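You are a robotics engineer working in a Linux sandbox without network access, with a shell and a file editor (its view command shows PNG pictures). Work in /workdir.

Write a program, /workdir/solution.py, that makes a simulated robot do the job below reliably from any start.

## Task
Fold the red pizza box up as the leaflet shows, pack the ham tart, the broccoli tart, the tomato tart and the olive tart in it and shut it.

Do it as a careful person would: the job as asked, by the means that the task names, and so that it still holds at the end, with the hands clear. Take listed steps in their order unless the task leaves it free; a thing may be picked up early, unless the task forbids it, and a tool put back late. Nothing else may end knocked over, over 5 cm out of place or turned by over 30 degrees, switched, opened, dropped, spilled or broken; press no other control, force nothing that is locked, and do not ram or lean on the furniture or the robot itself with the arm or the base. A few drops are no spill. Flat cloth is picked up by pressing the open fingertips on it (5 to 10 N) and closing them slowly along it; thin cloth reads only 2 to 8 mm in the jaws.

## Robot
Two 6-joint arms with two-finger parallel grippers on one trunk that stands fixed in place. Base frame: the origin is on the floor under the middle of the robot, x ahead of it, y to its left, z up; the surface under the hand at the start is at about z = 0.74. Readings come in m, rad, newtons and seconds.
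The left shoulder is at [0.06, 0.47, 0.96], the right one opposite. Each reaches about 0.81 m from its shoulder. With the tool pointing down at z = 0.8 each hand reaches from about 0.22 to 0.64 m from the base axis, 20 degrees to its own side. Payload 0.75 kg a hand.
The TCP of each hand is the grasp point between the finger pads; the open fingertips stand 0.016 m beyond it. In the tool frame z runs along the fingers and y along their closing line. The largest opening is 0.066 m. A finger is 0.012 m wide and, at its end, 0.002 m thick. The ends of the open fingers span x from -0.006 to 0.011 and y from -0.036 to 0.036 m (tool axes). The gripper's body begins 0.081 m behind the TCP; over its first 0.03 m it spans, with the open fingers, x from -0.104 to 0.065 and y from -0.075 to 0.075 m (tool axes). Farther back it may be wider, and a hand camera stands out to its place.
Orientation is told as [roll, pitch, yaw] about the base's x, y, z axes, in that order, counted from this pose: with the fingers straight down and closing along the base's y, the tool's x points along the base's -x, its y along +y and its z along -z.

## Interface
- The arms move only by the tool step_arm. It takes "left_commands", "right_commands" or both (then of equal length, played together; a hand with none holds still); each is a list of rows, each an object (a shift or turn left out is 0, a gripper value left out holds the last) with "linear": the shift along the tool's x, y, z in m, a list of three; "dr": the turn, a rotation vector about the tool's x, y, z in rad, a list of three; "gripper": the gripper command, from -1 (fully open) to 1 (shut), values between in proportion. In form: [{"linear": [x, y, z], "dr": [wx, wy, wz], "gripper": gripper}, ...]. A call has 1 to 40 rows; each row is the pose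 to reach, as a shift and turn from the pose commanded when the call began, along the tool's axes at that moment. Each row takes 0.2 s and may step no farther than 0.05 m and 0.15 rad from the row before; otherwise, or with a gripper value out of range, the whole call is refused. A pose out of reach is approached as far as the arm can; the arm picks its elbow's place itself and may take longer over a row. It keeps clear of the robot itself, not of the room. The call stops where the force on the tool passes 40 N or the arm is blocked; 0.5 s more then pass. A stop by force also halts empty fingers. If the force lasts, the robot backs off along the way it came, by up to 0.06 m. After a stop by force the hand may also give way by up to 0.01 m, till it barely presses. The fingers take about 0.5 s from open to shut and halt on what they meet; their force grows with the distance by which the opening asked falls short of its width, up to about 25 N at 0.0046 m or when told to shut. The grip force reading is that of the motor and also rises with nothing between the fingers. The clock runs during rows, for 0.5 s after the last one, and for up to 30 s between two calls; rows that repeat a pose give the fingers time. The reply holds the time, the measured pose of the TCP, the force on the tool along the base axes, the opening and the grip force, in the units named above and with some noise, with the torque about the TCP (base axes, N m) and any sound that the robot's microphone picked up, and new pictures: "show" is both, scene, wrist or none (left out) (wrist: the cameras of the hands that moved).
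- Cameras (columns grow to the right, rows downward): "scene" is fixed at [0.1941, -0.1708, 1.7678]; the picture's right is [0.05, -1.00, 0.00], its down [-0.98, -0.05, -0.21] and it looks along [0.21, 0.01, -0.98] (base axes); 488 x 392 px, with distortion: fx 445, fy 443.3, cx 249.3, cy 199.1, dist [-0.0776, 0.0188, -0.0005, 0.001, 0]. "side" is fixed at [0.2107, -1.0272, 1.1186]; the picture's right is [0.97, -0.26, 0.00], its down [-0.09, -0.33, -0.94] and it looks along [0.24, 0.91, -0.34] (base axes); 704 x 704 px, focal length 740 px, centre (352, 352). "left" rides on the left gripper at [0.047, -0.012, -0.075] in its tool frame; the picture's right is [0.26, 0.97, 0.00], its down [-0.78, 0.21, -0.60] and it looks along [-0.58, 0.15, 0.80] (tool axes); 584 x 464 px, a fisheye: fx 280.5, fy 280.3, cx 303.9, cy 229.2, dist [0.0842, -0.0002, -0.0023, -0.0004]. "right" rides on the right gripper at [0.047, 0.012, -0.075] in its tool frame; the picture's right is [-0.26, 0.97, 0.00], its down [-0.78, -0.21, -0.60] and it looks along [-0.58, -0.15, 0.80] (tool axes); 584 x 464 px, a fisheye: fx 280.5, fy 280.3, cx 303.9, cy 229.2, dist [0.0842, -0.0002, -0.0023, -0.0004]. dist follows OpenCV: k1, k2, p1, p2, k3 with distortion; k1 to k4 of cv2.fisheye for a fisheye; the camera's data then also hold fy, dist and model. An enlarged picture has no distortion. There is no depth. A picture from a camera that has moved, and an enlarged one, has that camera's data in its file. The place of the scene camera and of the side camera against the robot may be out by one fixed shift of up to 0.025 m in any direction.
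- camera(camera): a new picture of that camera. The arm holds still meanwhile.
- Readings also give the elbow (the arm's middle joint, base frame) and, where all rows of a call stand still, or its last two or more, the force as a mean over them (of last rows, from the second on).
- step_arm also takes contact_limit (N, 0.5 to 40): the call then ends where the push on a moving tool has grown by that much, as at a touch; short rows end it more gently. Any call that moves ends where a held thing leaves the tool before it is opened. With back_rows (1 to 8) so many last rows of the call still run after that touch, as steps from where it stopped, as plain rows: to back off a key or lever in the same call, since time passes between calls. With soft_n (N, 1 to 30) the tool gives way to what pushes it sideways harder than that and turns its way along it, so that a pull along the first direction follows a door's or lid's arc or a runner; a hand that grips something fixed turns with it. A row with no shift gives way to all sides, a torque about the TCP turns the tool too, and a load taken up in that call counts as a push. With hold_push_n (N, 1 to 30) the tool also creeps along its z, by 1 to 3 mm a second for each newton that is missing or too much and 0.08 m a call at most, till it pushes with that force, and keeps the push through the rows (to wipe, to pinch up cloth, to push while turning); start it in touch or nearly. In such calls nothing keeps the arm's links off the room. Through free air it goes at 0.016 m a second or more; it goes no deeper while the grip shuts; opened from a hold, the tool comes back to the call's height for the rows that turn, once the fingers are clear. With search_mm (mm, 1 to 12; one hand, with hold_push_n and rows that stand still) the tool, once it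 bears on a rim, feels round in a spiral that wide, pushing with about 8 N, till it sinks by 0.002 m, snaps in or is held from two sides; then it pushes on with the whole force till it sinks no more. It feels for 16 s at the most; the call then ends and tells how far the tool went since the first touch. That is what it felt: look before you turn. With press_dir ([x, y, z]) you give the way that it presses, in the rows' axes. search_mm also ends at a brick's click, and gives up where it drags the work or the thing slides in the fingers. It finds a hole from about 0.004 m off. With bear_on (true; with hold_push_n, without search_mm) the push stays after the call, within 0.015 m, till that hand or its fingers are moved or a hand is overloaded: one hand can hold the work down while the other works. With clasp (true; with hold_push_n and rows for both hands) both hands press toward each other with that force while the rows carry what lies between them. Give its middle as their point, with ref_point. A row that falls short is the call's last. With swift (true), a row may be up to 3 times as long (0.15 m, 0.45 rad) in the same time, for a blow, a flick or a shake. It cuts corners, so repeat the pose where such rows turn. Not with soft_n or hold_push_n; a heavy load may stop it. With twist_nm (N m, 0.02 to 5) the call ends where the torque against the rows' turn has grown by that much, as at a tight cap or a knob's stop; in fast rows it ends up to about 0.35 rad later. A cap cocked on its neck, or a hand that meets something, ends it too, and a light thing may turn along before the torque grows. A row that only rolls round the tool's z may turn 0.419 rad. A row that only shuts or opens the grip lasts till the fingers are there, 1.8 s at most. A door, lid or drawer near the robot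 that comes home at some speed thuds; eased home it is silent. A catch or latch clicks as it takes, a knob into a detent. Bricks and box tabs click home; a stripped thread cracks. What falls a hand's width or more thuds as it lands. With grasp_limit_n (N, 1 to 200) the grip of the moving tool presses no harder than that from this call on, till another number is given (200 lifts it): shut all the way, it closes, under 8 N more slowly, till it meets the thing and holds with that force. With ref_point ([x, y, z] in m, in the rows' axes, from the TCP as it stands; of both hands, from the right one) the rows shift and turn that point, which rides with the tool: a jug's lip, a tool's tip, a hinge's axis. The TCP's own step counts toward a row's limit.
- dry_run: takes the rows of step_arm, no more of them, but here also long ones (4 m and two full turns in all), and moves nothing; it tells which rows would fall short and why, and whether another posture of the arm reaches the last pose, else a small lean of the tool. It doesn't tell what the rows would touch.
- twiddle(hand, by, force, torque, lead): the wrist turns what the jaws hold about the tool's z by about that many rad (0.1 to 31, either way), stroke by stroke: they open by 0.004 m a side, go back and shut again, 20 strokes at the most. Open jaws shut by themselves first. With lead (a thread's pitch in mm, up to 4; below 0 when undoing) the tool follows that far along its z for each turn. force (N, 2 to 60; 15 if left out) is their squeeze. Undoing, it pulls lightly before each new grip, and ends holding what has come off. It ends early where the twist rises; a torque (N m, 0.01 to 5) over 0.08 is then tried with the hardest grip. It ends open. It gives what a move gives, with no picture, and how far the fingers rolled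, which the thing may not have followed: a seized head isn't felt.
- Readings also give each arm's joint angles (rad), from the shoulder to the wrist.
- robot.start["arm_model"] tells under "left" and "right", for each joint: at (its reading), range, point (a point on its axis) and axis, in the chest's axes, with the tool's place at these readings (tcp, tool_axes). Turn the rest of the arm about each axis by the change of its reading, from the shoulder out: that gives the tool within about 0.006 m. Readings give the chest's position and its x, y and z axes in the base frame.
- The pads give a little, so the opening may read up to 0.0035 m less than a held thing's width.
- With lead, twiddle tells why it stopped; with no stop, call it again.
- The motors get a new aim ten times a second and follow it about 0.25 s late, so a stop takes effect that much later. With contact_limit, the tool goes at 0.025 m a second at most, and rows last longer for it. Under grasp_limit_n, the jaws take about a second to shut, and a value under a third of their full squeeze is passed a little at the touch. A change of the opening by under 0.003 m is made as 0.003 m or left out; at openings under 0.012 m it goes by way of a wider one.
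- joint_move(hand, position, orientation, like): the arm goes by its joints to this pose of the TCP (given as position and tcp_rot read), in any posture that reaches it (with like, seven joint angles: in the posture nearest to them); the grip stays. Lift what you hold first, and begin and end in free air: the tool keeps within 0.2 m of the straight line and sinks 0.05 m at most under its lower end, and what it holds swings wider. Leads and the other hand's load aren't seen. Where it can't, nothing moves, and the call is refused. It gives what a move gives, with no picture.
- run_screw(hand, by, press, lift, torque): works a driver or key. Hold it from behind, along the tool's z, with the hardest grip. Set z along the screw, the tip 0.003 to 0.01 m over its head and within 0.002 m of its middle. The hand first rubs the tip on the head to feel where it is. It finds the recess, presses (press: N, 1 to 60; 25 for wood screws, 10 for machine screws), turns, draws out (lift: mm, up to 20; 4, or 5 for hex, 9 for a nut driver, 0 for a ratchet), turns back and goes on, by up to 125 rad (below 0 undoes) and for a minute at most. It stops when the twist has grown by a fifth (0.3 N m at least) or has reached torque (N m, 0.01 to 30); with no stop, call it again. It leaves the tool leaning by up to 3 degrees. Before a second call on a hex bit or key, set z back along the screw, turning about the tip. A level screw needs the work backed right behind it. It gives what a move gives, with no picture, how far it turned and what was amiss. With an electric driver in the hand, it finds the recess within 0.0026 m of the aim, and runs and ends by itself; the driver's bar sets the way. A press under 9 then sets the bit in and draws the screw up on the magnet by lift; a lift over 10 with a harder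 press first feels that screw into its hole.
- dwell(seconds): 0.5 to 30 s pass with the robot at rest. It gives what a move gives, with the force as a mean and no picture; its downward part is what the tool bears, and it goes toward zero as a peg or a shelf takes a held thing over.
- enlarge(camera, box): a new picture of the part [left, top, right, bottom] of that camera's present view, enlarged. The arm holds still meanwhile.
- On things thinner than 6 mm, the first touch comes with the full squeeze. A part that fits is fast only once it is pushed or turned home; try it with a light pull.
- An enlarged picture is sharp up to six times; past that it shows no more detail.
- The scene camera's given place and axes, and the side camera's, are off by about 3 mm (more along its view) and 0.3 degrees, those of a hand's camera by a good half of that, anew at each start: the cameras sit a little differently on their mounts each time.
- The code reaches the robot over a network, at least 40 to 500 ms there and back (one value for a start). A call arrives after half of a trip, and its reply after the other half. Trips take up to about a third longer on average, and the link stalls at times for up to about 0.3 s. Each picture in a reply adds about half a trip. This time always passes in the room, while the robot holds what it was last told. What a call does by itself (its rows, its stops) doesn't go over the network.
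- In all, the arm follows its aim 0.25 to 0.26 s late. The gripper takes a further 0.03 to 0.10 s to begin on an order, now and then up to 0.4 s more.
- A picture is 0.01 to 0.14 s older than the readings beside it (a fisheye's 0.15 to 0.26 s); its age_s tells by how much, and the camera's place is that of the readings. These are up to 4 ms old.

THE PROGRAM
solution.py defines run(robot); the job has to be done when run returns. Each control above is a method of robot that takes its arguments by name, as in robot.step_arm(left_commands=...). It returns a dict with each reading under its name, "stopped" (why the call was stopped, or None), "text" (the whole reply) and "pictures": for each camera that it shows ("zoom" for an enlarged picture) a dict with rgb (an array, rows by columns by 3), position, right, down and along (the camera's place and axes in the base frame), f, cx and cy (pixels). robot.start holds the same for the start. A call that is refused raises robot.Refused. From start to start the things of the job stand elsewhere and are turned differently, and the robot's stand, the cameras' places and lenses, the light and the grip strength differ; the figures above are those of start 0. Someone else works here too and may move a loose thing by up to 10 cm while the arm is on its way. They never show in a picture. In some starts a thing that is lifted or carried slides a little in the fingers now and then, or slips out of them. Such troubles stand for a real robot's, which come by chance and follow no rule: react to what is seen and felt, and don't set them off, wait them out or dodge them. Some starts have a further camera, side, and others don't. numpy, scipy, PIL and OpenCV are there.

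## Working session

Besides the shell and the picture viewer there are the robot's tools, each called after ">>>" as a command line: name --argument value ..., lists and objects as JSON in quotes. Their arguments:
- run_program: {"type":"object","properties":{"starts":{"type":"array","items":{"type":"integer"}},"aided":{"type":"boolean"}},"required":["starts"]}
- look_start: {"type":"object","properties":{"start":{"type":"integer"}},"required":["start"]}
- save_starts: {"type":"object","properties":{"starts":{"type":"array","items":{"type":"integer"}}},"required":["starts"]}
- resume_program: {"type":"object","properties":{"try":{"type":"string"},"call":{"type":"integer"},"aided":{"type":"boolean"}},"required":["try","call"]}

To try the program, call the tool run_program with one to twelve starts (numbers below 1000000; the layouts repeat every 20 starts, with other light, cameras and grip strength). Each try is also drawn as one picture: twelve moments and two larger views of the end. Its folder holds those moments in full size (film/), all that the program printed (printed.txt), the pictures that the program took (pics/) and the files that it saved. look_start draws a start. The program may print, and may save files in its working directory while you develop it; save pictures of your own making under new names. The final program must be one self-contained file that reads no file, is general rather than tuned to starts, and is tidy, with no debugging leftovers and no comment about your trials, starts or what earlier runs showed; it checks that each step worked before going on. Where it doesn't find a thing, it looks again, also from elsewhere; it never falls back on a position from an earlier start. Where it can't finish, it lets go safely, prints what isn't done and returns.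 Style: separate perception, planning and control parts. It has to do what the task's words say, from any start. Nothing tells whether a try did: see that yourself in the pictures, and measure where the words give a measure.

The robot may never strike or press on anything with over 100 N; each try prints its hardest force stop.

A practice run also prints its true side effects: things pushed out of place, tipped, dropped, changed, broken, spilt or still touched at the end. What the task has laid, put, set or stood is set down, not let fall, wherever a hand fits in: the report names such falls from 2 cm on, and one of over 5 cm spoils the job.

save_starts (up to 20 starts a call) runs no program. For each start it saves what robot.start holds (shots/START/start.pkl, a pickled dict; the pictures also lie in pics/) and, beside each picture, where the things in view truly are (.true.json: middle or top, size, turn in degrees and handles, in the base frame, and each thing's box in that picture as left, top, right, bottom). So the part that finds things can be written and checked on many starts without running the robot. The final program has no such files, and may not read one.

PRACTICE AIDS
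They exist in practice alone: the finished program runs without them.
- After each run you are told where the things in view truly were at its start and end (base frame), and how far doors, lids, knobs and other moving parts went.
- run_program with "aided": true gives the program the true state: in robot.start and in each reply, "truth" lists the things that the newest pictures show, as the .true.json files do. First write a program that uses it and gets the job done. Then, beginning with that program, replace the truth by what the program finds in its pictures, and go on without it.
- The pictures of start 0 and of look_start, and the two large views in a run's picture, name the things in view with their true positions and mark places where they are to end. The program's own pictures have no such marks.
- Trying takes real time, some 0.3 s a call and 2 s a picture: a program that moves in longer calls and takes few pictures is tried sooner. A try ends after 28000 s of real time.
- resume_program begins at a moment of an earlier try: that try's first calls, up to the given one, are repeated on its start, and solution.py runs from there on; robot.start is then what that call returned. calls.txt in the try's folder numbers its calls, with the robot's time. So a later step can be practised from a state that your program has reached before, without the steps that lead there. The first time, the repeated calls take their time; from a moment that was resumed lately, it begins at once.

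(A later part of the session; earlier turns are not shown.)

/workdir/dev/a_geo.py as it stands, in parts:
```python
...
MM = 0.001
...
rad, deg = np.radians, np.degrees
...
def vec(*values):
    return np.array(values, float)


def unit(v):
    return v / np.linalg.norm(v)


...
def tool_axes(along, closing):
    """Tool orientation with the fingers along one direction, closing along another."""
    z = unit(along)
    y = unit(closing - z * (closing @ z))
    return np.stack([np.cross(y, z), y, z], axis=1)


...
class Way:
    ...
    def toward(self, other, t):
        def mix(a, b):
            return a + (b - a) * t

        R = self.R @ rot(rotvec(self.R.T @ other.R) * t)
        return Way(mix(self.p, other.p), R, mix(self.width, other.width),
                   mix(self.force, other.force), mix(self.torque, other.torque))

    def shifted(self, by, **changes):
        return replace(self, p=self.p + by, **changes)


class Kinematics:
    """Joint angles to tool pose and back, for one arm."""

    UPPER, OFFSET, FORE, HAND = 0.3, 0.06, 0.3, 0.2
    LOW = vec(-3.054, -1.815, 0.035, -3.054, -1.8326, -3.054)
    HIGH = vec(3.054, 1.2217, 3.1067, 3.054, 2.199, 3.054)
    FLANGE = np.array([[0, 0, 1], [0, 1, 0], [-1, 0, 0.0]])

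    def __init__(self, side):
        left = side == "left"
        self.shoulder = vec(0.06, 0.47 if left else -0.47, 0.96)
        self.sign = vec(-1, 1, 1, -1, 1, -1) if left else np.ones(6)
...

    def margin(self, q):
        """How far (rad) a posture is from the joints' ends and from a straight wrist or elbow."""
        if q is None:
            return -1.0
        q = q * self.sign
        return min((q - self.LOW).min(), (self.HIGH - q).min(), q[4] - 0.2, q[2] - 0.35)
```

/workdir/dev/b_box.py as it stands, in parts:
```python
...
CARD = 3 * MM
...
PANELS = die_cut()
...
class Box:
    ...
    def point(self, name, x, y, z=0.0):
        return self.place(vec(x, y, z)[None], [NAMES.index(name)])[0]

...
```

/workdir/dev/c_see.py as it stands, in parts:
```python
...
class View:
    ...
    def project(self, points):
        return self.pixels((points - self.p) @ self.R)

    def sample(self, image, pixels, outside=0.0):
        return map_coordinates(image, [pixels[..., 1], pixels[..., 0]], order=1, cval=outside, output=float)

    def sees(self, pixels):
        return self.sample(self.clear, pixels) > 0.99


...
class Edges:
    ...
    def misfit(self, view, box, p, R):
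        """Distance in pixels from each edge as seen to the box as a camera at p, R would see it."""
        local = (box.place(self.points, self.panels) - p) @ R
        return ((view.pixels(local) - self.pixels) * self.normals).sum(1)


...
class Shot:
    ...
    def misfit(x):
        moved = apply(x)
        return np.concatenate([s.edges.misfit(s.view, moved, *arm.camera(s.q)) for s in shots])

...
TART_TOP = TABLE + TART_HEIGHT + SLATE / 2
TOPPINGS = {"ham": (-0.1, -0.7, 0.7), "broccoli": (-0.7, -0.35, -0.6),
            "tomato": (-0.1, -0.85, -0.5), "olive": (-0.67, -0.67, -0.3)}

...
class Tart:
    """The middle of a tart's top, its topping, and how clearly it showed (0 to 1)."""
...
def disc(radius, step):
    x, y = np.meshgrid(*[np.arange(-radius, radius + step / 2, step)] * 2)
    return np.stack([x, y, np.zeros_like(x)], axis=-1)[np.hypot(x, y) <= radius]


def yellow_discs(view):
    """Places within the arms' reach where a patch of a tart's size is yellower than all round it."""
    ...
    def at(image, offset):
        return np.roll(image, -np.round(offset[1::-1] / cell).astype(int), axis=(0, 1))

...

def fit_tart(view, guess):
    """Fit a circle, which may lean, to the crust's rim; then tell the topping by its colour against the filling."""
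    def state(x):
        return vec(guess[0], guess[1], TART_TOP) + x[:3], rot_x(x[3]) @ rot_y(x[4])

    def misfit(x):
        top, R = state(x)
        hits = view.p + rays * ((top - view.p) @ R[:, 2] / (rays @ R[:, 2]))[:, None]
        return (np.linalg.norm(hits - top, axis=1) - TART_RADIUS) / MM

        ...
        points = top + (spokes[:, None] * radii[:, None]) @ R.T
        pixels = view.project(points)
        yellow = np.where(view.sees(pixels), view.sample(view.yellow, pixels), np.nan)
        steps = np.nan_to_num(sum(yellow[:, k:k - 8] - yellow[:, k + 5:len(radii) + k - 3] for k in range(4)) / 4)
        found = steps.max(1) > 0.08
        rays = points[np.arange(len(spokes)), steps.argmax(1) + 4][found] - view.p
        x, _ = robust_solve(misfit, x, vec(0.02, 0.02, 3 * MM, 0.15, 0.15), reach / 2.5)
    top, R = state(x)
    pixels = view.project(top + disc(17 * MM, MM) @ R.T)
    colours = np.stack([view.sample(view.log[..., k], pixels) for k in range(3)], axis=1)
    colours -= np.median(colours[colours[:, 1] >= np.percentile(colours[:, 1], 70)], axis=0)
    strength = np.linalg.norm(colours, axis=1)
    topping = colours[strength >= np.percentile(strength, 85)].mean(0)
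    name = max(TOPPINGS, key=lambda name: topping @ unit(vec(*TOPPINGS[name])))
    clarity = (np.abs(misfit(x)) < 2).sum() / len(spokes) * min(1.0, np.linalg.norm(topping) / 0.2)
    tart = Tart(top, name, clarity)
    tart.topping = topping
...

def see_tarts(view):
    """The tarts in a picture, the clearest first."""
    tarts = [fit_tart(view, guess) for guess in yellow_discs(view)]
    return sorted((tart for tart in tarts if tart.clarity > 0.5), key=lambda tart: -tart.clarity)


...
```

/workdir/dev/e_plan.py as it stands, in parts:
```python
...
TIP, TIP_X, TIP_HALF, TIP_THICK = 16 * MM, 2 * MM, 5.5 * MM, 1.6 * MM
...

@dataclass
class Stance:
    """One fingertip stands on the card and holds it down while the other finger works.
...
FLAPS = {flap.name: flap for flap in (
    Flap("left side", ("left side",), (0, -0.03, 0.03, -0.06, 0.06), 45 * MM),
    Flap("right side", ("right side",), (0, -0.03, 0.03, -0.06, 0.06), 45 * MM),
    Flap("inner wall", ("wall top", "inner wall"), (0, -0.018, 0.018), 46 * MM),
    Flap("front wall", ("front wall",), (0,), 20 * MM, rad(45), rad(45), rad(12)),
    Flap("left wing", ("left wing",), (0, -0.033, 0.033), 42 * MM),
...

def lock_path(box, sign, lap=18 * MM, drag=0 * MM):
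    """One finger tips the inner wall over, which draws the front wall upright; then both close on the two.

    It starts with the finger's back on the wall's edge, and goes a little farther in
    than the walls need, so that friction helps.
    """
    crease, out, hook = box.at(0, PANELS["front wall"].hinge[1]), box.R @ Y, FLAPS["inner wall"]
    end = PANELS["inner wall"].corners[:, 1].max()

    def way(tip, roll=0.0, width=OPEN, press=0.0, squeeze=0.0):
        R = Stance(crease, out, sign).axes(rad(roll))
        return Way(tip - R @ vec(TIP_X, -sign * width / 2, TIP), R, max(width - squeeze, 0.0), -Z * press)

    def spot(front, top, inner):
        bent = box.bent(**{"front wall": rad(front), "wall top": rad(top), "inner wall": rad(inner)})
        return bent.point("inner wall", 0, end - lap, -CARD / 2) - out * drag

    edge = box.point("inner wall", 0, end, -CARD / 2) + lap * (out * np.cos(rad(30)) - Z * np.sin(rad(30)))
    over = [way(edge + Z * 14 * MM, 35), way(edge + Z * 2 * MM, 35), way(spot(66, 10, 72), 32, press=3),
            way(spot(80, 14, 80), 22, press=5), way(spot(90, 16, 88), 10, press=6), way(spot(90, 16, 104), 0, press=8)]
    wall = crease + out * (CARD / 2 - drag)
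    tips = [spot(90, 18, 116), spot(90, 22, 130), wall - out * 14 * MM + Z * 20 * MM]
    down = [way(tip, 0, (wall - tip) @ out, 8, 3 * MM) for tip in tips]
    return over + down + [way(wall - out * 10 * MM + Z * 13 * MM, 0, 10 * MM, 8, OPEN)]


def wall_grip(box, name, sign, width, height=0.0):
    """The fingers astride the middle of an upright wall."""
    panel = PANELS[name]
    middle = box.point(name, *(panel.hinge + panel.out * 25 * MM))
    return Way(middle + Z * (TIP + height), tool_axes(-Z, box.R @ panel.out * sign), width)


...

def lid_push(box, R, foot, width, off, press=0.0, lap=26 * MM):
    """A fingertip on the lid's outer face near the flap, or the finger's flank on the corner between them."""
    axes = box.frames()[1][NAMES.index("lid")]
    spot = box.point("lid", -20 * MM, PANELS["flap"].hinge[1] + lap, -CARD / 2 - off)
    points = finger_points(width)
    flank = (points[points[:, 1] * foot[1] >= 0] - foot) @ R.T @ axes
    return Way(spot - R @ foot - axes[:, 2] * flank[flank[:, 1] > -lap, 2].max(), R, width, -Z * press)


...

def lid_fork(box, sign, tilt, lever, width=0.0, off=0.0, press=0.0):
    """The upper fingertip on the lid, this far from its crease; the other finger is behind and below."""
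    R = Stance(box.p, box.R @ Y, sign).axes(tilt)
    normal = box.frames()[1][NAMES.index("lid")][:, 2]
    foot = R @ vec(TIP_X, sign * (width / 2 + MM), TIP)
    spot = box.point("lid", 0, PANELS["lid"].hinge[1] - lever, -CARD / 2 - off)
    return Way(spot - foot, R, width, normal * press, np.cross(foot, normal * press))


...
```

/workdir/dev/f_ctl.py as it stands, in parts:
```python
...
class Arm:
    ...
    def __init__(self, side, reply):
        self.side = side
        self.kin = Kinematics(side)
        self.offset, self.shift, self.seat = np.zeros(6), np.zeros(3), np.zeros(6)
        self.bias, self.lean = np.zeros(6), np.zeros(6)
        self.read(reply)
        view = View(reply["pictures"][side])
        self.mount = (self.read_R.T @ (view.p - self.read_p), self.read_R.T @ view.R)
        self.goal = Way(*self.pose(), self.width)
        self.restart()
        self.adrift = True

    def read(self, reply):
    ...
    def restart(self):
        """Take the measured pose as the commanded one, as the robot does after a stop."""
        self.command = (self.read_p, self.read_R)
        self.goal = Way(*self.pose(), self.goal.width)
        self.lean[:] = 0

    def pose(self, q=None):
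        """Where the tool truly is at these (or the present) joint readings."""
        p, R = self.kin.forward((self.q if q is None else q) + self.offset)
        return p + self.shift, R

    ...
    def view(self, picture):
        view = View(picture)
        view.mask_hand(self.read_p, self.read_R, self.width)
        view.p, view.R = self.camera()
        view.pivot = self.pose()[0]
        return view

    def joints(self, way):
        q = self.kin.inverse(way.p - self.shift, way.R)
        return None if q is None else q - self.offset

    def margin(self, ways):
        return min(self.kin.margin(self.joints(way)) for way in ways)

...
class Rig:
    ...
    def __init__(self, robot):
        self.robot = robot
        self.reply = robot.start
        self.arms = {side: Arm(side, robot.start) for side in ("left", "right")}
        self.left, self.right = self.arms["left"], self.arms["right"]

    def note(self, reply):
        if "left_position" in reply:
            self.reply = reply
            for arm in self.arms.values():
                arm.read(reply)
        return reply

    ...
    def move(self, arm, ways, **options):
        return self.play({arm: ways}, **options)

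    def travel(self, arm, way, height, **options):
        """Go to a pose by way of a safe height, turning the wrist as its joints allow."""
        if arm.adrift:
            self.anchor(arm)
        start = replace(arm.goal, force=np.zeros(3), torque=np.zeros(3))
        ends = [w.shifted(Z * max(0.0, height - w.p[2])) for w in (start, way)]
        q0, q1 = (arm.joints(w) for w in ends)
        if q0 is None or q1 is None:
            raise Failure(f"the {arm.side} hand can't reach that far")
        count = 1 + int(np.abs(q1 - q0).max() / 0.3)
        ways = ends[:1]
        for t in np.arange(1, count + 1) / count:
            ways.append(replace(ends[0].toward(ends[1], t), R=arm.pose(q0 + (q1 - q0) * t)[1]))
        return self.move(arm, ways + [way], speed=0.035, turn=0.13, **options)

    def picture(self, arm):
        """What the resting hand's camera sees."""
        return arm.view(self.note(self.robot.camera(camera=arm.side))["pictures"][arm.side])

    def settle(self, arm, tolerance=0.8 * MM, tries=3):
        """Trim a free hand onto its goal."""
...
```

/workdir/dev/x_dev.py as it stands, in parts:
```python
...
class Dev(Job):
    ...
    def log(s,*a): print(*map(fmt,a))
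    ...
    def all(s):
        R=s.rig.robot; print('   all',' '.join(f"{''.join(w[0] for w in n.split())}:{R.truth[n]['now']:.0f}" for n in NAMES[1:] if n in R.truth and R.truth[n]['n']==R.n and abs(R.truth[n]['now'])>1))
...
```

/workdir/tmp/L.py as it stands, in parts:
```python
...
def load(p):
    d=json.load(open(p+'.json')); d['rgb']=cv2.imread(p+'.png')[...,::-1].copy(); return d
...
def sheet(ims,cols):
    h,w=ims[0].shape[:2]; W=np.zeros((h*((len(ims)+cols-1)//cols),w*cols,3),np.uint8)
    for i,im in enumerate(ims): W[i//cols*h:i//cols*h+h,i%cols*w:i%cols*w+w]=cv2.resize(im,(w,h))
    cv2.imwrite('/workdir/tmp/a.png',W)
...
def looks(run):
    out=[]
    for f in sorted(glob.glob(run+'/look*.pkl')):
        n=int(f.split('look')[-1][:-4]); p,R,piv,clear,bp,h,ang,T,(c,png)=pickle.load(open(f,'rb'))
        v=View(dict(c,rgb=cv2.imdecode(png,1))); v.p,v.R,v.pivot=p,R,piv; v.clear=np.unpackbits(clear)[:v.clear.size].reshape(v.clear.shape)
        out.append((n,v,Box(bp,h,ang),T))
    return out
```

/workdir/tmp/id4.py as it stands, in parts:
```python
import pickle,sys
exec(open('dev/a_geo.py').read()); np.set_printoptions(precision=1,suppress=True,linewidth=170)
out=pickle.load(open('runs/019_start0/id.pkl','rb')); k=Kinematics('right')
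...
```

```bash
cd /workdir && for f in e12 e13 e14 e15 e16 e17 e21 e22; do echo "#### $f"; cat dev/$f.py; done; ls -d runs/* | tr '\n' ' '; ls runs/*/look*.pkl | cut -d/ -f2 | uniq -c
```

```text
#### e12
def trial(j,name,n=1,**k):
    f=FLAPS[name]; top=rad(k.pop('top',35)); c=best_stance(j.right,f,j.box,.01,top); print('==',name,c[0],c[1],deg(c[2]))
    j.survey(f,c)
    for i in range(n): j.lift_flap(f,c,top,**k); j.survey(f,c,0.)
def run(robot):
    j=begin(robot); j.right.adrift=j.left.adrift=True; j.split=True
    trial(j,'left side',2)
    trial(j,'left wing',2,top=30)
#### e13
def run(robot):
    j=begin(robot); j.right.adrift=j.left.adrift=True; j.cheat=1; j.limit=extent(j.box)[1]
    j.fold_flap('left side',rad(90)); j.save('ls')
    j.limit=np.maximum(j.limit-(0,.02),(.55,-9))
    j.slide_box('left side',.40,j.limit[1]-.206,0.)
    j.fold_flap('right side',rad(90)); j.all()
    j.slide_box('right side',.40,j.limit[1]-.206,0.); j.save('rs')
    for n in ('left front','right front','left back','right back'):
        j.fold_ear(n+' ear',rad(86)); j.all()
    j.save('ears')
#### e14
def run(robot):
    j=begin(robot); rig,arm=j.rig,j.right
    N=['front wall','wall top','inner wall']
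    path=lock_path(j.box,1)
    rig.travel(arm,path[0],TABLE+.14); rig.settle(arm); rig.move(arm,[path[1]],speed=.01)
    for w in path[2:]:
        rig.move(arm,[w],speed=.004,hold=1)
        j.log((arm.pose()[0]-w.p)*1000,arm.width*1000,arm.grip_force,arm.force,j.true(N+['left side','left front ear']),j.where())
    rig.picture(arm); j.save('sq')
    for k in (3,6):
        rig.move(arm,[replace(w.shifted(-Z*k*MM),force=-Z*15)],speed=.002,hold=2)
        j.log((arm.pose()[0]-w.p)*1000,arm.width*1000,arm.grip_force,arm.force,j.true(N+['left side','left front ear']))
    j.zoom(j.box.at(0,.07,.04),.12); rig.note(rig.robot.dwell(seconds=20)); j.log(j.true(N))
    rig.move(arm,[replace(w,width=.03),replace(w,width=.066),replace(w,width=.066).shifted(Z*.08)]); rig.picture(arm); j.log(j.true(N+['left side','left front ear']),j.where())
    st=Stance(j.box.at(0,-.02,CARD),j.box.R@Y,1)
    st=j.stand(st,0.)
    for d in (0,-.01,-.02):
        rig.move(arm,[st.way(0.,press=15).shifted(Y*d)],speed=.004); j.log('drag',(st.as_felt(arm).anchor-st.anchor)*1000,arm.force,j.where())
    rig.move(arm,[st.way(0.,height=.1)])
#### e15
def run(robot):
    j=begin(robot); rig,arm=j.rig,j.right; name='left front ear'
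    j.survey_ear(name,1)
    stance,reached,steps=ear_sweep(j.box,name,1,rad(152))
    stance=j.stand(stance,steps[0][0],EAR_ROLL,steps[0][1])
    path=[stance.way(w,EAR_ROLL,y,squeeze=2*MM,press=24) for w,y in steps]
    P=j.box.at(.07,.09,.035)
    for part in (path[:1],path[1:8],path[8:15],path[15:29]):
        rig.move(arm,list(part),speed=.005,hold=0); j.log(j.true([name,'left side']))
        j.zoom(P,.075); rig.picture(arm)
#### e16
def press_way(arm,point,tilt=rad(48),lap=12*MM,force=0.):
    h=unit((point-arm.kin.shoulder)*(1,1,0)); z=h*np.sin(tilt)-Z*np.cos(tilt)
    R=tool_axes(z,np.cross(Z,h))
    foot=R@vec(TIP_X+TIP_HALF+lap*.35,0,TIP-lap)
    f=-Z*force
    return Way(point-foot,R,0.,f,np.cross(foot,f))
def run(robot):
    j=begin(robot); rig,arm,L=j.rig,j.right,j.left
    N=['front wall','wall top','inner wall']
    rig.travel(arm,Way(vec(.36,-.40,.95),arm.goal.R),.95)
    j.calibrate_arm(L)
    rig.travel(L,Way(vec(.3,.12,.98),TOOL_DOWN,0.),.95)
    path=[w.shifted(j.box.R@X*.062) for w in lock_path(j.box,1)]
    rig.travel(arm,path[0],TABLE+.14); rig.settle(arm); rig.move(arm,[path[1]],speed=.01)
    for w in path[2:]:
        rig.move(arm,[w],speed=.004,hold=1)
        j.log((arm.pose()[0]-w.p)*1000,arm.width*1000,arm.grip_force,arm.force,j.true(N+['left side','left front ear']),j.where())
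    for k in (3,):
        rig.move(arm,[replace(w.shifted(-Z*k*MM),force=-Z*12)],speed=.002,hold=2)
        j.log((arm.pose()[0]-w.p)*1000,arm.width*1000,arm.grip_force,arm.force,j.true(N+['left side','left front ear']),j.where())
    j.box=j.box.bent(**{'front wall':rad(90),'wall top':rad(60),'inner wall':rad(120),'left side':rad(88),'right side':rad(88)})
    rig.note(rig.robot.dwell(seconds=3)); j.box=replace(j.box,p=vec(*(j.where()/1000+(.004,.0035)),TABLE)); j.log(j.true(N),j.where())
    apex=j.box.at(-.045,.085,.0595)
    rig.travel(L,press_way(L,apex+Z*.03),TABLE+.12); rig.settle(L); rig.move(L,[press_way(L,apex+Z*.006)],speed=.005); rig.settle(L)
    j.log('hover',(L.pose()[0]-L.goal.p)*1000,L.force,L.q); j.zoom(apex,.11); rig.picture(L); j.save('hov')
    for F in (0,10,20,30,38,-1,44,50,56,62,70):
        if F<0:
            rig.move(arm,[arm.goal],hold=5,grasp_limit_n=12); j.log('soft',arm.width*1000,arm.grip_force,arm.force,j.true(N)); j.zoom(apex,.06); continue
        ok=rig.move(L,[press_way(L,apex,force=F)],speed=.003,hold=3)
        j.log(F,(L.pose()[0]-L.goal.p)*1000,L.force,arm.width*1000,j.true(N),j.where())
        if not ok or 'click' in rig.reply['text']: break
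    j.zoom(apex,.11)
    rig.move(L,[press_way(L,apex),press_way(L,apex+Z*.04)],speed=.01); j.log(j.true(N))
    rig.move(arm,[replace(w,width=.03),replace(w,width=.066),replace(w,width=.066).shifted(Z*.08)]); rig.picture(arm); j.log(j.true(N+['left side','left front ear']),j.where())
#### e17
def run(robot):
    j=begin(robot); rig,arm,L=j.rig,j.right,j.left
    j.resync(449,front_wall=90,wall_top=90,inner_wall=90,left_side=90,right_side=90,left_front_ear=90,right_front_ear=90)
    rig.travel(L,Way(vec(.3,.15,.99),TOOL_DOWN),.95)
    for name in ('left wing','right wing'):
        j.fold_flap(name,rad(88),rad(152)); j.all(); j.save(name[0]+'w')
    j.fold_flap('flap',rad(33),rad(152)); j.all(); j.save('f30')
    j.fold_flap('flap',rad(92),rad(160)); j.all(); j.save('f90')
#### e21
def run(robot):
    j=begin(robot); rig,arm,L=j.rig,j.right,j.left
    N=['back wall','lid','flap','left wing','right side']
    def rep(t,pic=False):
        if pic: rig.robot.camera(camera='side')
        j.log(t,j.true(N),j.where(),'R',(arm.pose()[0]-arm.goal.p)*1000,arm.width*1000,'L',(L.pose()[0]-L.goal.p)*1000,L.width*1000)
    if rig.robot.n==554:
        f=FLAPS['flap']; c,_=best_stance(arm,f,j.box); j.overfold_flap(f,c,rad(90)); j.survey(f,c,0.); j.all()
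        b=j.box=j.box.bent(**{'right side':rad(90),'left side':rad(90)})
        rig.travel(L,side_hold(b,.02,.08),TABLE+.13,hold=0); rig.move(L,[side_hold(b,.02,.03)],speed=.014); rig.settle(L)
        rig.move(L,[side_hold(b,.02)],speed=.01); rig.move(L,[side_hold(b,0.)],hold=3); rig.move(L,[side_hold(b,0.,press=16)],hold=2)
        arc=[lid_at(b,a,min(a,8),deg(b.angles['flap'])-a/6) for a in range(0,91,5)]
        sign=min((1,-1),key=lambda s:strain(arm,[flap_grip(k,s,0.) for k in arc])); j.log(sign,arm.margin([flap_grip(k,sign,0.) for k in arc]))
        rig.travel(arm,flap_grip(b,sign,.025,.05),TABLE+.12,hold=0); rig.move(arm,[flap_grip(b,sign,.025)],speed=.014); rig.settle(arm)
        rig.move(arm,[flap_grip(b,sign,0.)],hold=3)
        rig.move(arm,[flap_grip(k,sign,0.) for k in arc],speed=.015); rep('lifted',1)
        rig.note(rig.robot.dwell(seconds=15))
        rig.move(arm,[flap_grip(lid_at(b,a,l),sign,0.) for a,l in ((80,6),(70,4),(60,2),(50,2))],speed=.015,hold=0)
        rig.move(arm,[flap_grip(lid_at(b,50,2),sign,.025,o) for o in (0,0,.07)],speed=.015); rep('let go',1)
        rig.move(L,[side_hold(b,0.),side_hold(b,.016),side_hold(b,.016),side_hold(b,.016,.08)],speed=.02)
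        rig.travel(L,replace(rim_press(b,-1,.09).shifted(Y*.08),width=OPEN),0); v=rig.picture(L); j.box=lid_at(b,50,2); seen=fit_box(v,j.box,(12,6,3,2)); j.box=seen.box; j.saw(v,seen,())
        j.box=replace(j.box,p=b.p,heading=b.heading); j.save('up')
    b=j.box; R=deg(b.angles['flap']); s=-1
    rig.move(L,[rim_press(b,s,.01)]); rig.settle(L); rig.move(L,[rim_press(b,s),rim_press(b,s,0,10),rim_press(b,s,0,20)],speed=.004); rep('rim')
    w=lid_fork(lid_at(b,40,2),1,rad(64),.15)
    rig.move(arm,[arm.goal.shifted(-Y*.06)],hold=0); rig.travel(arm,w.shifted(-Y*.08),0,hold=0); rig.move(arm,[w]); rig.settle(arm)
    rig.move(arm,[lid_fork(lid_at(b,a,l),1,rad(64),r,press=F) for a,l,r,F in ((55,10,.14,0),(68,12,.1,2),(80,12,.07,3))],speed=.012); rep('80')
    rig.move(arm,[lid_straddle(lid_at(b,90,l),1,6) for l in (16,30,45,58)],speed=.008); rep('58',1)
    rig.move(L,[rim_press(b,s),rim_press(b,s,.004),rim_press(b,s,.004).shifted(Y*.05)],speed=.015)
    rig.move(arm,[lid_straddle(lid_at(b,90,70),1,6,2)],speed=.008); rep('70')
    t0=flap_tuck(lid_at(b,90,70,R),s,.02)
    rig.move(L,[t0.shifted(Y*.04),t0],speed=.015); rig.settle(L); rig.picture(L); j.zoom(b.at(0,0,.05),.15); j.save('near')
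    for l,f,F in ((70,R,0),(70,65,2),(70.5,78,4),(72,90,6),(73.5,100,9),(74,100,17)):
        rig.play({L:[flap_tuck(lid_at(b,90,l,f),s,push=F)],arm:[lid_straddle(lid_at(b,90,l),1,6,F+4)]},speed=.005); rep(f)
    rig.picture(L)
    for l,F,P in ((77,15,8),(80,14,11)):
        rig.play({L:[flap_tuck(lid_at(b,90,l,99),s,push=F).shifted(-Z*.003)],arm:[lid_straddle(lid_at(b,90,l),1,P,F+3)]},speed=.005); rep(l)
    rig.picture(L); w=flap_tuck(lid_at(b,90,80,99),s)
    rig.play({L:[w.shifted(Y*.012)],arm:[lid_straddle(lid_at(b,90,83),1,13,0)]},speed=.03); rep(83)
    rig.play({L:[w.shifted(Y*.05)],arm:[lid_straddle(lid_at(b,89,l),1,16,0) for l in (86,89,93)]},speed=.012); rep(93,1)
    rig.note(rig.robot.dwell(seconds=15)); j.save('shut')
    rig.move(arm,[arm.goal.shifted(Z*.06-Y*.02,force=0*Z,torque=0*Z)]); rep('off',1)
    for k in range(2): rig.note(rig.robot.dwell(seconds=30)); rep('end',1)
    j.zoom(b.at(0,0,.05),.15)
#### e22
def run(robot):
    j=begin(robot); rig,arm,L=j.rig,j.right,j.left
    N=['back wall','lid','flap']
    def rep(t,pic=False):
        if pic: rig.robot.camera(camera='side')
        j.log(t,j.true(N),j.where(),'R',(arm.pose()[0]-arm.goal.p)*1000,'L',(L.pose()[0]-L.goal.p)*1000,L.force)
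    v=rig.picture(L); seen=fit_box(v,lid_at(j.box,36,8),(12,6,3,2),names=[n for n in NAMES if n not in carried_by('back wall')]); j.box=seen.box; j.saw(v,seen,())
    b=j.box; R=deg(b.angles['flap']); s=-1
    rig.move(L,[rim_press(b,s,.01)]); rig.settle(L); rig.move(L,[rim_press(b,s),rim_press(b,s,0,10),rim_press(b,s,0,20)],speed=.004); rep('rim')
    w=lid_fork(lid_at(b,36,2),1,rad(64),.15)
    rig.move(arm,[arm.goal.shifted(-Y*.06)],hold=0); rig.travel(arm,w.shifted(-Y*.08),0,hold=0); rig.move(arm,[w]); rig.settle(arm)
    rig.move(arm,[lid_fork(lid_at(b,a,l),1,rad(64),r,press=F) for a,l,r,F in ((55,10,.14,0),(68,12,.1,2),(80,12,.07,3))],speed=.012); rep('80')
    rig.move(arm,[lid_straddle(lid_at(b,90,l),1,4) for l in (16,30,45,58)],speed=.008); rep('58')
    rig.move(L,[rim_press(b,s),rim_press(b,s,.004),rim_press(b,s,.004).shifted(Y*.05)],speed=.015)
    rig.move(arm,[lid_straddle(lid_at(b,90,69),1,4)],speed=.008); rep('69'); rig.settle(arm); rep('69')
    t0=flap_tuck(lid_at(b,90,69,R),s,.02)
    rig.move(L,[t0.shifted(Y*.04),t0],speed=.015); rig.settle(L); j.save('near')
    for l,f,F in ((69,R,0),(69,65,2),(69,78,4),(70,90,6),(72,97,8),(74,100,12)):
        rig.play({L:[flap_tuck(lid_at(b,90,l,f),s,push=F)],arm:[lid_straddle(lid_at(b,90,l),1,4,F+3)]},speed=.005); rep(f)
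    rig.picture(L)
    for l,F,P in ((77,11,7),(80,10,10)):
        rig.play({L:[flap_tuck(lid_at(b,90,l,99),s,push=F).shifted(-Z*.005)],arm:[lid_straddle(lid_at(b,90,l),1,P,F+3)]},speed=.005); rep(l)
    rig.picture(L); w=flap_tuck(lid_at(b,90,80,99),s)
    rig.play({L:[w.shifted(Y*.012)],arm:[lid_straddle(lid_at(b,90,83),1,12,0)]},speed=.03); rep(83)
    rig.play({L:[w.shifted(Y*.05)],arm:[lid_straddle(lid_at(b,89,l),1,15,0) for l in (86,89,93)]},speed=.012); rep(93,1)
    rig.note(rig.robot.dwell(seconds=15)); j.save('shut')
    rig.move(arm,[arm.goal.shifted(Z*.09-Y*.03,force=0*Z,torque=0*Z)]); rep('off',1)
    for k in range(2): rig.note(rig.robot.dwell(seconds=30)); rep('end',1)
    j.zoom(b.at(0,0,.05),.15); j.save('end')
runs/002_start0 runs/003_start0 runs/004_start0 runs/005_start0 runs/006_start0 runs/007_start0 runs/008_start0 runs/009_start0 runs/010_start0 runs/011_start0 runs/012_start0 runs/013_start0 runs/014_start0 runs/015_start0 runs/016_start0 runs/017_start0 runs/017_start7 runs/018_start0 runs/019_start0 runs/020_start0 runs/021_start0 runs/022_start0 runs/023_start0 runs/024_start0 runs/025_start0 runs/026_start0 runs/027_start0 runs/028_start0 runs/029_start0 runs/030_start0 runs/031_start0 runs/032_start0 runs/033_start0 runs/034_start0 runs/035_start0 runs/036_start0 runs/037_start0 runs/038_start0 runs/039_start0 runs/040_start0 runs/041_start0 runs/042_start0 runs/043_start0 runs/044_start0 runs/045_start0 runs/046_start0 runs/047_start0 runs/048_start0 runs/049_start1 runs/049_start12 runs/049_start2 runs/049_start25 runs/049_start3 runs/049_start8 runs/050_start0 runs/051_start0 runs/052_start0 runs/053_start0 runs/054_start0 runs/055_start0 runs/056_start0 runs/057_start0 runs/058_start0 runs/059_start0 runs/060_start0 runs/061_start0 runs/061_start16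 runs/061_start17 runs/061_start2 runs/061_start3 runs/061_start8       5 027_start0
     10 028_start0
     12 029_start0
      6 030_start0
      7 031_start0
     18 032_start0
      5 033_start0
      1 034_start0
     16 035_start0
     13 036_start0
      7 037_start0
      1 038_start0
      2 039_start0
     29 040_start0
     12 041_start0
     15 042_start0
      7 043_start0
      2 044_start0
      1 046_start0
     15 048_start0
      4 049_start1
      4 049_start12
      4 049_start2
      4 049_start25
      4 049_start8
      2 057_start0
      2 058_start0
      1 059_start0
```

```bash
cd /workdir && cat runs/047_start0/printed.txt | cut -c1-170; echo; cat runs/044_start0/printed.txt | cut -c1-170 | head -40; grep -n -A22 "^def run" runs/044_start0/solution.py | cut -c1-200
```

```text
cal left [91, 155, 184, 184] 0.3 [-0.4  0.7 -0.2 -2.8  2.7 -0.6] [ 1.8 -4.2  1. ] [-0.9  0.6 -0.9]
[-0.9  0.2 -0.2] 65.6 0.0 [ 6.4  4.9 -2.5] T61+9+83+81+83 [ 409. -252.]
[0.4 0.4 5.2] 65.6 0.1 [-12.2  -7.3   2.8] T71+10+87+81+86 [ 409. -255.]
[0.8 1.1 7.2] 65.6 0.0 [-13.1  -7.9   2.7] T78+10+94+81+87 [ 409. -255.]
[ 3.  -0.8 14.2] 66.0 0.4 [-14.6 -13.1  12.6] T78+10+96+82+87 [ 411. -254.]
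[ 2.6  5.7 12. ] 25.6 1.4 [8.1 8.1 4.4] T91+12+108+82+91 [ 412. -245.]
[ 3.3  3.4 17.9] 23.2 11.7 [-16.  -11.4  14.8] T90+12+112+83+90 [ 412. -246.]
[ 6.4  3.1 28.9] 21.2 20.7 [-17.7 -13.6  25.7] T90+14+115+84+90 [ 415. -243.]
[ 8.4  3.5 34.1] 20.2 23.1 [-20.  -15.1  28.4] T90+18+117+84+90 [ 417. -241.]
[10.2  6.6 30.6] 17.8 17.5 [-5.  -4.5 28.9] T90+28+119+85+90 [ 418. -239.]
T91+56+122 [ 418. -239.]
hover [-0.4 -0.2  0.6] [-8.7 17.9  2.6] [1.1 0.9 1.1 0.  0.2 0. ]
## hov call 435 t 1123
0 [-0.4 -0.3  2.3] [-7.8 15.1  4.2] 8.2 T90+60+120 [ 418. -239.]
10 [-1.1  0.4 -1.7] [-4.8  7.6  7.9] 8.2 T90+60+120 [ 418. -239.]
20 [-1.5  0.2 -1.9] [-1.6  3.2 14.8] 8.2 T90+60+119 [ 418. -239.]
30 [-1.8 -0.1 -2.1] [-1.7  1.3 21.3] 8.2 T90+60+119 [ 418. -239.]
38 [-2.1 -0.3 -2.4] [ 4.2 -7.  27. ] 8.2 T90+61+119 [ 418. -239.]
   !! 441 ['heard: click, click']
soft 9.2 13.1 [ 5.9  5.2 16.6] T90+82+99
44 [-2.8  0.7 -5.1] [-2.   0.1 32.6] 9.2 T90+88+93 [ 417. -239.]
50 [-3.1  0.9 -5.9] [-3.3  2.4 38.1] 9.4 T90+92+88 [ 417. -238.]
   !! 445 ['stopped in row 3 (left hand): the force on the tool passed its limit at 43 N (the readings are from after the stop); the commanded pose is now the measured on
56 [0. 0. 0.] [-5.1  8.5  0.8] 9.2 T90+95+86 [ 417. -238.]
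T90+95+86
T90+93+86+90+90 [ 417. -238.]

over 20.0 91.0 w 48.9 48.0 4.3 a 1.5 0.7 F 12.9 T91 [ 406. -241.]
dwelt T91
  saw#385 n158 0.75 [ 410.1 -242.1] z0.6 h0.1 52 T52
   all fw:52 wt:7 iw:93 ls:81 lfe:81 lbe:81 rs:81 rfe:81 rbe:82
## fw call 385 t 1020
[3.  4.5 8. ] 17.2 4.8 T59+5+59
   !! 393 ['stopped in row 7 (right hand): the held thing left the tool; the commanded pose is now the measured one']
[0. 0. 0.] 6.6 11.0 T73+6+25
[1.5 3.  9.1] 2.2 20.9 T79+1+10
  saw#397 n194 0.70 [ 413.8 -246.9] z0.4 h0.3 19 T52
   CHEAT iw:93>39 fw:19>52
   all fw:52 wt:5 iw:39 ls:81 lfe:81 lbe:81 rs:81 rfe:80 rbe:82
## st call 397 t 1045
[-1.2  1.4  2.4] 65.6 0.1 [10.3  7.7 -3. ] T60+8+79+81+83 [ 409. -251.]
[1.4 1.5 6.8] 65.8 0.1 [-8.4 -6.4  2.9] T52+7+71+81+81 [ 410. -253.]
[ 2.   5.1 11.5] 66.0 0.7 [-8.7 -6.2  7.3] T44+10+102+81+79 [ 410. -253.]
[ 2.1 15.8 20.7] 53.6 2.7 [ 1.3  9.3 17.8] T44+11+103+82+79 [ 410. -253.]
[1.7 5.  7.4] 34.2 1.1 [1.9 3.5 6.1] T10+12+119+85+77 [ 409. -295.]
[1.5 2.6 5.4] 15.6 0.1 [0.1 0.9 4. ] T23+7+57+85+77 [ 409. -326.]
[1.5 2.8 7.3] 5.2 25.1 [-1.9 -0.7  7.5] T20+18+62+85+77 [ 408. -329.]
[0.  2.4 0.5] 4.8 25.2 [-2.8 -1.9  5.4] T12+17+70+85+77
[-0.7  2.1 -1.8] 4.8 24.8 [0.3 1.6 7.4] T9+17+72+85+77
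## sq call 419 t 1074
T21+5+57+85+77
1247:def run(robot):
1248-    j=begin(robot); rig,arm=j.rig,j.right
1249-    N=['front wall','wall top','inner wall']
1250-    def sync(): j.box=j.box.bent(**{n:rad(rig.robot.truth[n]['now']) for n in N})
1251-    f=FLAPS['front wall']; c=(0,1,0.)
1252-    j.overfold_flap(f,c,rad(91)); j.survey(f,c,0.); sync(); j.all(); j.save('fw')
1253-    for be in (25,15):
1254-        a,b,back=straighten_path(j.box,1,rad(be))
1255-        rig.travel(arm,a[0],TABLE+.14); rig.move(arm,a[1:2],speed=.014); rig.settle(arm); rig.move(arm,a[2:],speed=.005,hold=2)
1256-        for part in (b[:4],b[4:7],b[7:]):
1257-            rig.move(arm,part,speed=.003,turn=.03); j.log((arm.pose()[0]-arm.goal.p)*1000,arm.width*1000,arm.grip_force,j.true(N))
1258-        rig.move(arm,back,speed=.012); j.survey(f,c,0.); sync(); j.all()
1259-        if j.box.angles['inner wall']<rad(54): break
1260-    j.save('st')
1261-    path=lock_path(j.box,1)
1262-    rig.travel(arm,path[0],TABLE+.14); rig.settle(arm); rig.move(arm,[path[1]],speed=.01)
1263-    for w in path[2:]:
1264-        rig.move(arm,[w],speed=.004,hold=1); rig.picture(arm)
1265-        j.log((arm.pose()[0]-w.p)*1000,arm.width*1000,arm.grip_force,arm.force,j.true(N+['left side','left front ear']),j.where())
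1266-    for k in (3,6):
1267-        rig.move(arm,[replace(w.shifted(-Z*k*MM),force=-Z*15)],speed=.002,hold=2); rig.picture(arm)
1268-        j.log((arm.pose()[0]-w.p)*1000,arm.width*1000,arm.grip_force,arm.force,j.true(N+['left side','left front ear']))
1269-    j.save('sq'); rig.note(rig.robot.dwell(seconds=20))
```

```bash
cd /workdir && mkdir -p old && cp dev/[a-x]_*.py old/ && python3 - <<'EOF'
import re
def sub(f,a,b,n=1):
    s=open(f).read(); assert s.count(a)>=1,(f,a); open(f,'w').write(s.replace(a,b) if n==0 else s.replace(a,b,n))
def cut(f,a,b):
    s=open(f).read(); i=s.index(a); j=s.index(b,i); open(f,'w').write(s[:i]+s[j:])
# perception: toppings
f='dev/c_see.py'
sub(f,'''TOPPINGS = {"ham": (-0.1, -0.7, 0.7), "broccoli": (-0.7, -0.35, -0.6),
            "tomato": (-0.1, -0.85, -0.5), "olive": (-0.67, -0.67, -0.3)}''','''# How red or green each topping is beside the filling, and how fully it covers the tart's middle.
TOPPINGS = {"ham": (1.5, 0.07), "broccoli": (-0.62, 0.14), "tomato": (0.9, 0.72), "olive": (0.05, 0.04)}''')
s=open(f).read(); i=s.index('    pixels = view.project(top + disc(17 * MM, MM) @ R.T)'); j=s.index('def see_tarts')
s=s[:i]+'''    name, contrast = tell_topping(view, top, R)
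    return Tart(top, name, (np.abs(misfit(x)) < 2).sum() / len(spokes) * min(1.0, contrast / 0.25))


'''+s[j:]
s=s.replace('''def fit_tart(view, guess):
    """Fit a circle, which may lean, to the crust's rim; then tell the topping by its colour against the filling."""''','''def tell_topping(view, top, R):
    """Name a tart's topping, and say how much it stands out from the yellow filling."""
    spots = disc(18 * MM, MM)
    pixels = view.project(top + spots @ R.T)
    colours = np.stack([view.sample(view.log[..., k], pixels) for k in range(3)], axis=1)
    golden = colours @ vec(1, 1, -1)
    colours -= np.median(colours[golden >= np.percentile(golden, 70)], axis=0)
    strength = np.linalg.norm(colours, axis=1)
    topping = colours[strength >= np.percentile(strength, 80)].mean(0)
    contrast = np.linalg.norm(topping) + 1e-9
    cover = np.percentile(strength[np.linalg.norm(spots, axis=1) < 10 * MM], 20)
    traits = vec(topping @ vec(1, -2, 1), cover) / contrast
    name = min(TOPPINGS, key=lambda name: np.linalg.norm((traits - TOPPINGS[name]) * (1, 3)))
    return name, contrast * view.sees(pixels).all()


def fit_tart(view, guess):
    """Fit a circle, which may lean, to the crust's rim."""''')
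s=s.replace('''    tarts = [fit_tart(view, guess) for guess in yellow_discs(view)]''','''    tarts = [fit_tart(view, guess) for guess in yellow_discs(view)
             if np.linalg.norm(view.p - guess) < 0.45 and unit(view.p - guess)[2] > 0.5]''')
s=s.replace('"""The tarts in a picture, the clearest first."""','"""The tarts that a picture shows from near by and from above, the clearest first."""')
open(f,'w').write(s)

f='dev/e_plan.py'
cut(f,'def lid_push(','def lid_fork(')
sub(f,'def wall_grip(','''def fold_press(box, shoulder, height=0.0, press=0.0, tilt=rad(48)):
    """The narrow flank of the shut fingers across the fold of the doubled front wall."""
    spot = box.at(-45 * MM, 85 * MM, 59.5 * MM + height)
    ahead = unit((spot - shoulder) * (1, 1, 0))
    R = tool_axes(ahead * np.sin(tilt) - Z * np.cos(tilt), np.cross(Z, ahead))
    foot, force = R @ vec(TIP_X + TIP_HALF + 4 * MM, 0, TIP - 12 * MM), -Z * press
    return Way(spot - foot, R, 0.0, force, np.cross(foot, force))


def wall_grip(''')
sub(f,'''def lock_path(box, sign, lap=18 * MM, drag=0 * MM):''','''def lock_path(box, sign, lap=18 * MM, aside=62 * MM):''')
sub(f,'''    crease, out, hook = box.at(0, PANELS["front wall"].hinge[1]), box.R @ Y, FLAPS["inner wall"]''','''    crease, out = box.at(aside, PANELS["front wall"].hinge[1]), box.R @ Y''')
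sub(f,'''bent.point("inner wall", 0, end - lap, -CARD / 2) - out * drag''','''bent.point("inner wall", aside, end - lap, -CARD / 2)''')
sub(f,'''edge = box.point("inner wall", 0, end, -CARD / 2)''','''edge = box.point("inner wall", aside, end, -CARD / 2)''')
sub(f,'''wall = crease + out * (CARD / 2 - drag)''','''wall = crease + out * CARD / 2''')

f='dev/a_geo.py'
sub(f,'''@dataclass
class Way:''','''class Blocked(Failure):
    """A hand met something where the way should have been free."""


@dataclass
class Way:''')
sub(f,'''    def margin(self, q):''','''    def overreach(self, p, R):
        """The level shift by which a pose lies beyond comfortable reach."""
        w = p - R[:, 2] * self.HAND - self.shoulder
        reach = np.hypot(w[0], w[1])
        return vec(w[0], w[1], 0) * max(0.0, 1 - np.sqrt(self.SPAN ** 2 - w[2] ** 2) / reach)

    def margin(self, q):''')
sub(f,'UPPER, OFFSET, FORE, HAND = 0.3, 0.06, 0.3, 0.2','UPPER, OFFSET, FORE, HAND, SPAN = 0.3, 0.06, 0.3, 0.2, 0.603')

f='dev/f_ctl.py'
sub(f,'''    def margin(self, ways):''','''    def within_reach(self, way):
        return way.shifted(-self.kin.overreach(way.p - self.shift, way.R))

    def margin(self, ways):''')
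sub(f,'''        self.restart()
        self.adrift = True
''','''        self.restart()
''')
sub(f,'''        self.lean[:] = 0
''','''        self.lean[:] = 0
        self.adrift = True
''')
s=open(f).read(); i=s.index('        ends = [w.shifted(Z * max(0.0, height'); j=s.index('    def picture(')
s=s[:i]+'''        ends = [arm.within_reach(w.shifted(Z * max(0.0, height - w.p[2]))) for w in (start, way)]
        q0, q1 = (arm.joints(w) for w in ends)
        count = 1 + int(np.abs(q1 - q0).max() / 0.12)
        ways = [arm.within_reach(replace(ends[0].toward(ends[1], t), R=arm.pose(q0 + (q1 - q0) * t)[1]))
                for t in np.linspace(0, 1, count + 1)]
        return self.move(arm, ways + [way], speed=0.04, turn=0.14, **options)

    def approach(self, arm, ways, speed=0.014):
        """Close in by stages, making sure at each that nothing holds the hand back; then trim it."""
        for way in ways:
            ahead = unit(way.p - arm.goal.p + 1e-9)
            if not self.move(arm, [way], speed=speed) or (way.p - arm.pose()[0]) @ ahead > 10 * MM:
                raise Blocked(f"something is in the way of the {arm.side} hand")
        self.settle(arm)

    def dwell(self, seconds):
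        self.note(self.robot.dwell(seconds=seconds))

'''+s[j:]
s=s.replace('''            self.reply = reply
''','''            self.reply = reply
            self.clicks += sum(line.count("click") for line in reply["text"].splitlines() if line.startswith("heard"))
''').replace('''        self.reply = robot.start
''','''        self.reply = robot.start
        self.clicks = 0
''')
open(f,'w').write(s)
EOF
cat tmp/dry2.py; grep -n "heard" -r runs/047_start0/*.txt | head
```

```text
# smoke test: a robot that goes exactly where it is told
import sys,os,runpy,pickle,numpy as np
from scipy.spatial.transform import Rotation as Ro
os.makedirs('/workdir/tmp/dry',exist_ok=True); os.chdir('/workdir/tmp/dry')
import types; sys.modules['sol']=types.ModuleType('sol'); G={'__name__':'sol'}; exec(open('/workdir/solution.py').read(),G); st=pickle.load(open('/workdir/shots/0/start.pkl','rb'))
D=G['TOOL_DOWN']
class R:
    Refused=RuntimeError
    def __init__(s): s.start=s.r=dict(st,stopped=None,text='')
    def get(s,h): return np.array(s.r[h+'_position']),Ro.from_euler('xyz',s.r[h+'_tcp_rot']).as_matrix()@D
    def set(s,h,p,M): s.r=dict(s.r,**{h+'_position':list(p),h+'_tcp_rot':list(Ro.from_matrix(M@D).as_euler('xyz'))})
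    def step_arm(s,**a):
        for h in ('left','right'):
            if h+'_commands' in a:
                c=a[h+'_commands'][-1]; p,M=s.get(h); s.set(h,p+M@c['linear'],M@Ro.from_rotvec(c['dr']).as_matrix()); s.r[h+'_width']=(1-c['gripper'])*.033; s.r['time']+=.2*len(a[h+'_commands'])+.5
        return s.r
    def joint_move(s,hand,position,orientation): s.r=dict(s.r,**{hand+'_position':position,hand+'_tcp_rot':orientation}); return s.r
    def __getattr__(s,k): return lambda **a: s.r
r=R()
if 'STATE' in G:
    j=G['begin'](r)
    for a in (j.left,j.right): r.set(a.side,a.read_p,a.read_R)
    r.start=r.r
G['Dev'].look=lambda *a,**k:None
G['run'](r)
runs/047_start0/printed.txt:19:   !! 441 ['heard: click, click']
```

```bash
cd /workdir && cat > tmp/t12.py <<'EOF'
import glob,pickle,os
for d in sorted(glob.glob('runs/*')):
    fs=sorted(glob.glob(d+'/look*.pkl'))
    if fs: 
        x=pickle.load(open(fs[0],'rb')); print(d,len(fs),len(x),len(glob.glob(d+'/pics/*.png')),end=' | ')
EOF
python3 tmp/t12.py; df -h /workdir | tail -1; du -sh runs
```

```text
runs/027_start0 5 8 0 | runs/028_start0 10 9 0 | runs/029_start0 12 9 0 | runs/030_start0 6 9 0 | runs/031_start0 7 9 0 | runs/032_start0 18 9 0 | runs/033_start0 5 9 0 | runs/034_start0 1 9 0 | runs/035_start0 16 9 0 | runs/036_start0 13 9 0 | runs/037_start0 7 9 0 | runs/038_start0 1 9 0 | runs/039_start0 2 9 0 | runs/040_start0 29 9 0 | runs/041_start0 12 9 0 | runs/042_start0 15 9 0 | runs/043_start0 7 9 0 | runs/044_start0 2 9 0 | runs/046_start0 1 9 0 | runs/048_start0 15 9 0 | runs/049_start1 4 9 16 | runs/049_start12 4 9 16 | runs/049_start2 4 9 16 | runs/049_start25 4 9 16 | runs/049_start8 4 9 16 | runs/057_start0 2 9 15 | runs/058_start0 2 9 15 | runs/059_start0 1 9 9 | /dev/vda        252G  1.9G   80G   3%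 /
342M	runs
```

```bash
cd /workdir && cat > tmp/t13.py <<'EOF'
exec(open('/workdir/tmp/L.py').read())
import os
A=[]
for d in sorted(glob.glob('runs/0[2-5]*')):
    try: L=looks(d)
    except Exception as e: print(d,'bad',str(e)[:30]); continue
    if L: print(d[5:],[n for n,*_ in L])
ims=[]
for d,n in (('040_start0',None),('041_start0',None),('044_start0',397),('048_start0',None)):
    L=looks('runs/'+d); x=[l for l in L if l[0]==n] or [L[len(L)*2//5]]; n,v,b,T=x[0]; print(d,n,{k[:9]:round(t) for k,t in T.items() if abs(t)>2})
    ims+=[v.rgb[...,::-1].copy(),cv2.cvtColor(np.clip((v.red+.2)*180,0,255).astype(np.uint8),cv2.COLOR_GRAY2BGR)]
sheet(ims[::2][:2]+ims[1::2][:2]+ims[::2][2:]+ims[1::2][2:],2) ; sheet([ims[0],ims[2],ims[4],ims[1],ims[3],ims[5]],3)
EOF
python3 tmp/t13.py
```

```text
runs/027_start0 bad not enough values to unpack (e
runs/028_start0 bad cannot unpack non-iterable int
runs/029_start0 bad cannot unpack non-iterable int
runs/030_start0 bad cannot unpack non-iterable int
runs/031_start0 bad cannot unpack non-iterable int
runs/032_start0 bad cannot unpack non-iterable int
runs/033_start0 bad cannot unpack non-iterable int
runs/034_start0 bad cannot unpack non-iterable int
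runs/035_start0 bad cannot unpack non-iterable int
runs/036_start0 bad cannot unpack non-iterable int
runs/037_start0 bad cannot unpack non-iterable int
runs/038_start0 bad cannot unpack non-iterable int
runs/039_start0 bad cannot unpack non-iterable int
runs/040_start0 bad cannot unpack non-iterable int
runs/041_start0 bad cannot unpack non-iterable int
runs/042_start0 bad cannot unpack non-iterable int
runs/043_start0 bad cannot unpack non-iterable int
runs/044_start0 bad cannot unpack non-iterable int
runs/046_start0 bad cannot unpack non-iterable int
runs/048_start0 bad cannot unpack non-iterable int
049_start1 [19, 30, 41, 52]
049_start12 [19, 30, 41, 52]
049_start2 [19, 27, 38, 46]
049_start25 [19, 30, 41, 52]
049_start8 [19, 30, 41, 52]
057_start0 [565, 585]
058_start0 [565, 588]
059_start0 [589]Traceback (most recent call last):
  File "/workdir/tmp/t13.py", line 10, in <module>
    L=looks('runs/'+d); x=[l for l in L if l[0]==n] or [L[len(L)*2//5]]; n,v,b,T=x[0]; print(d,n,{k[:9]:round(t) for k,t in T.items() if abs(t)>2})
  File "<string>", line 25, in looks
TypeError: cannot unpack non-iterable int object
```

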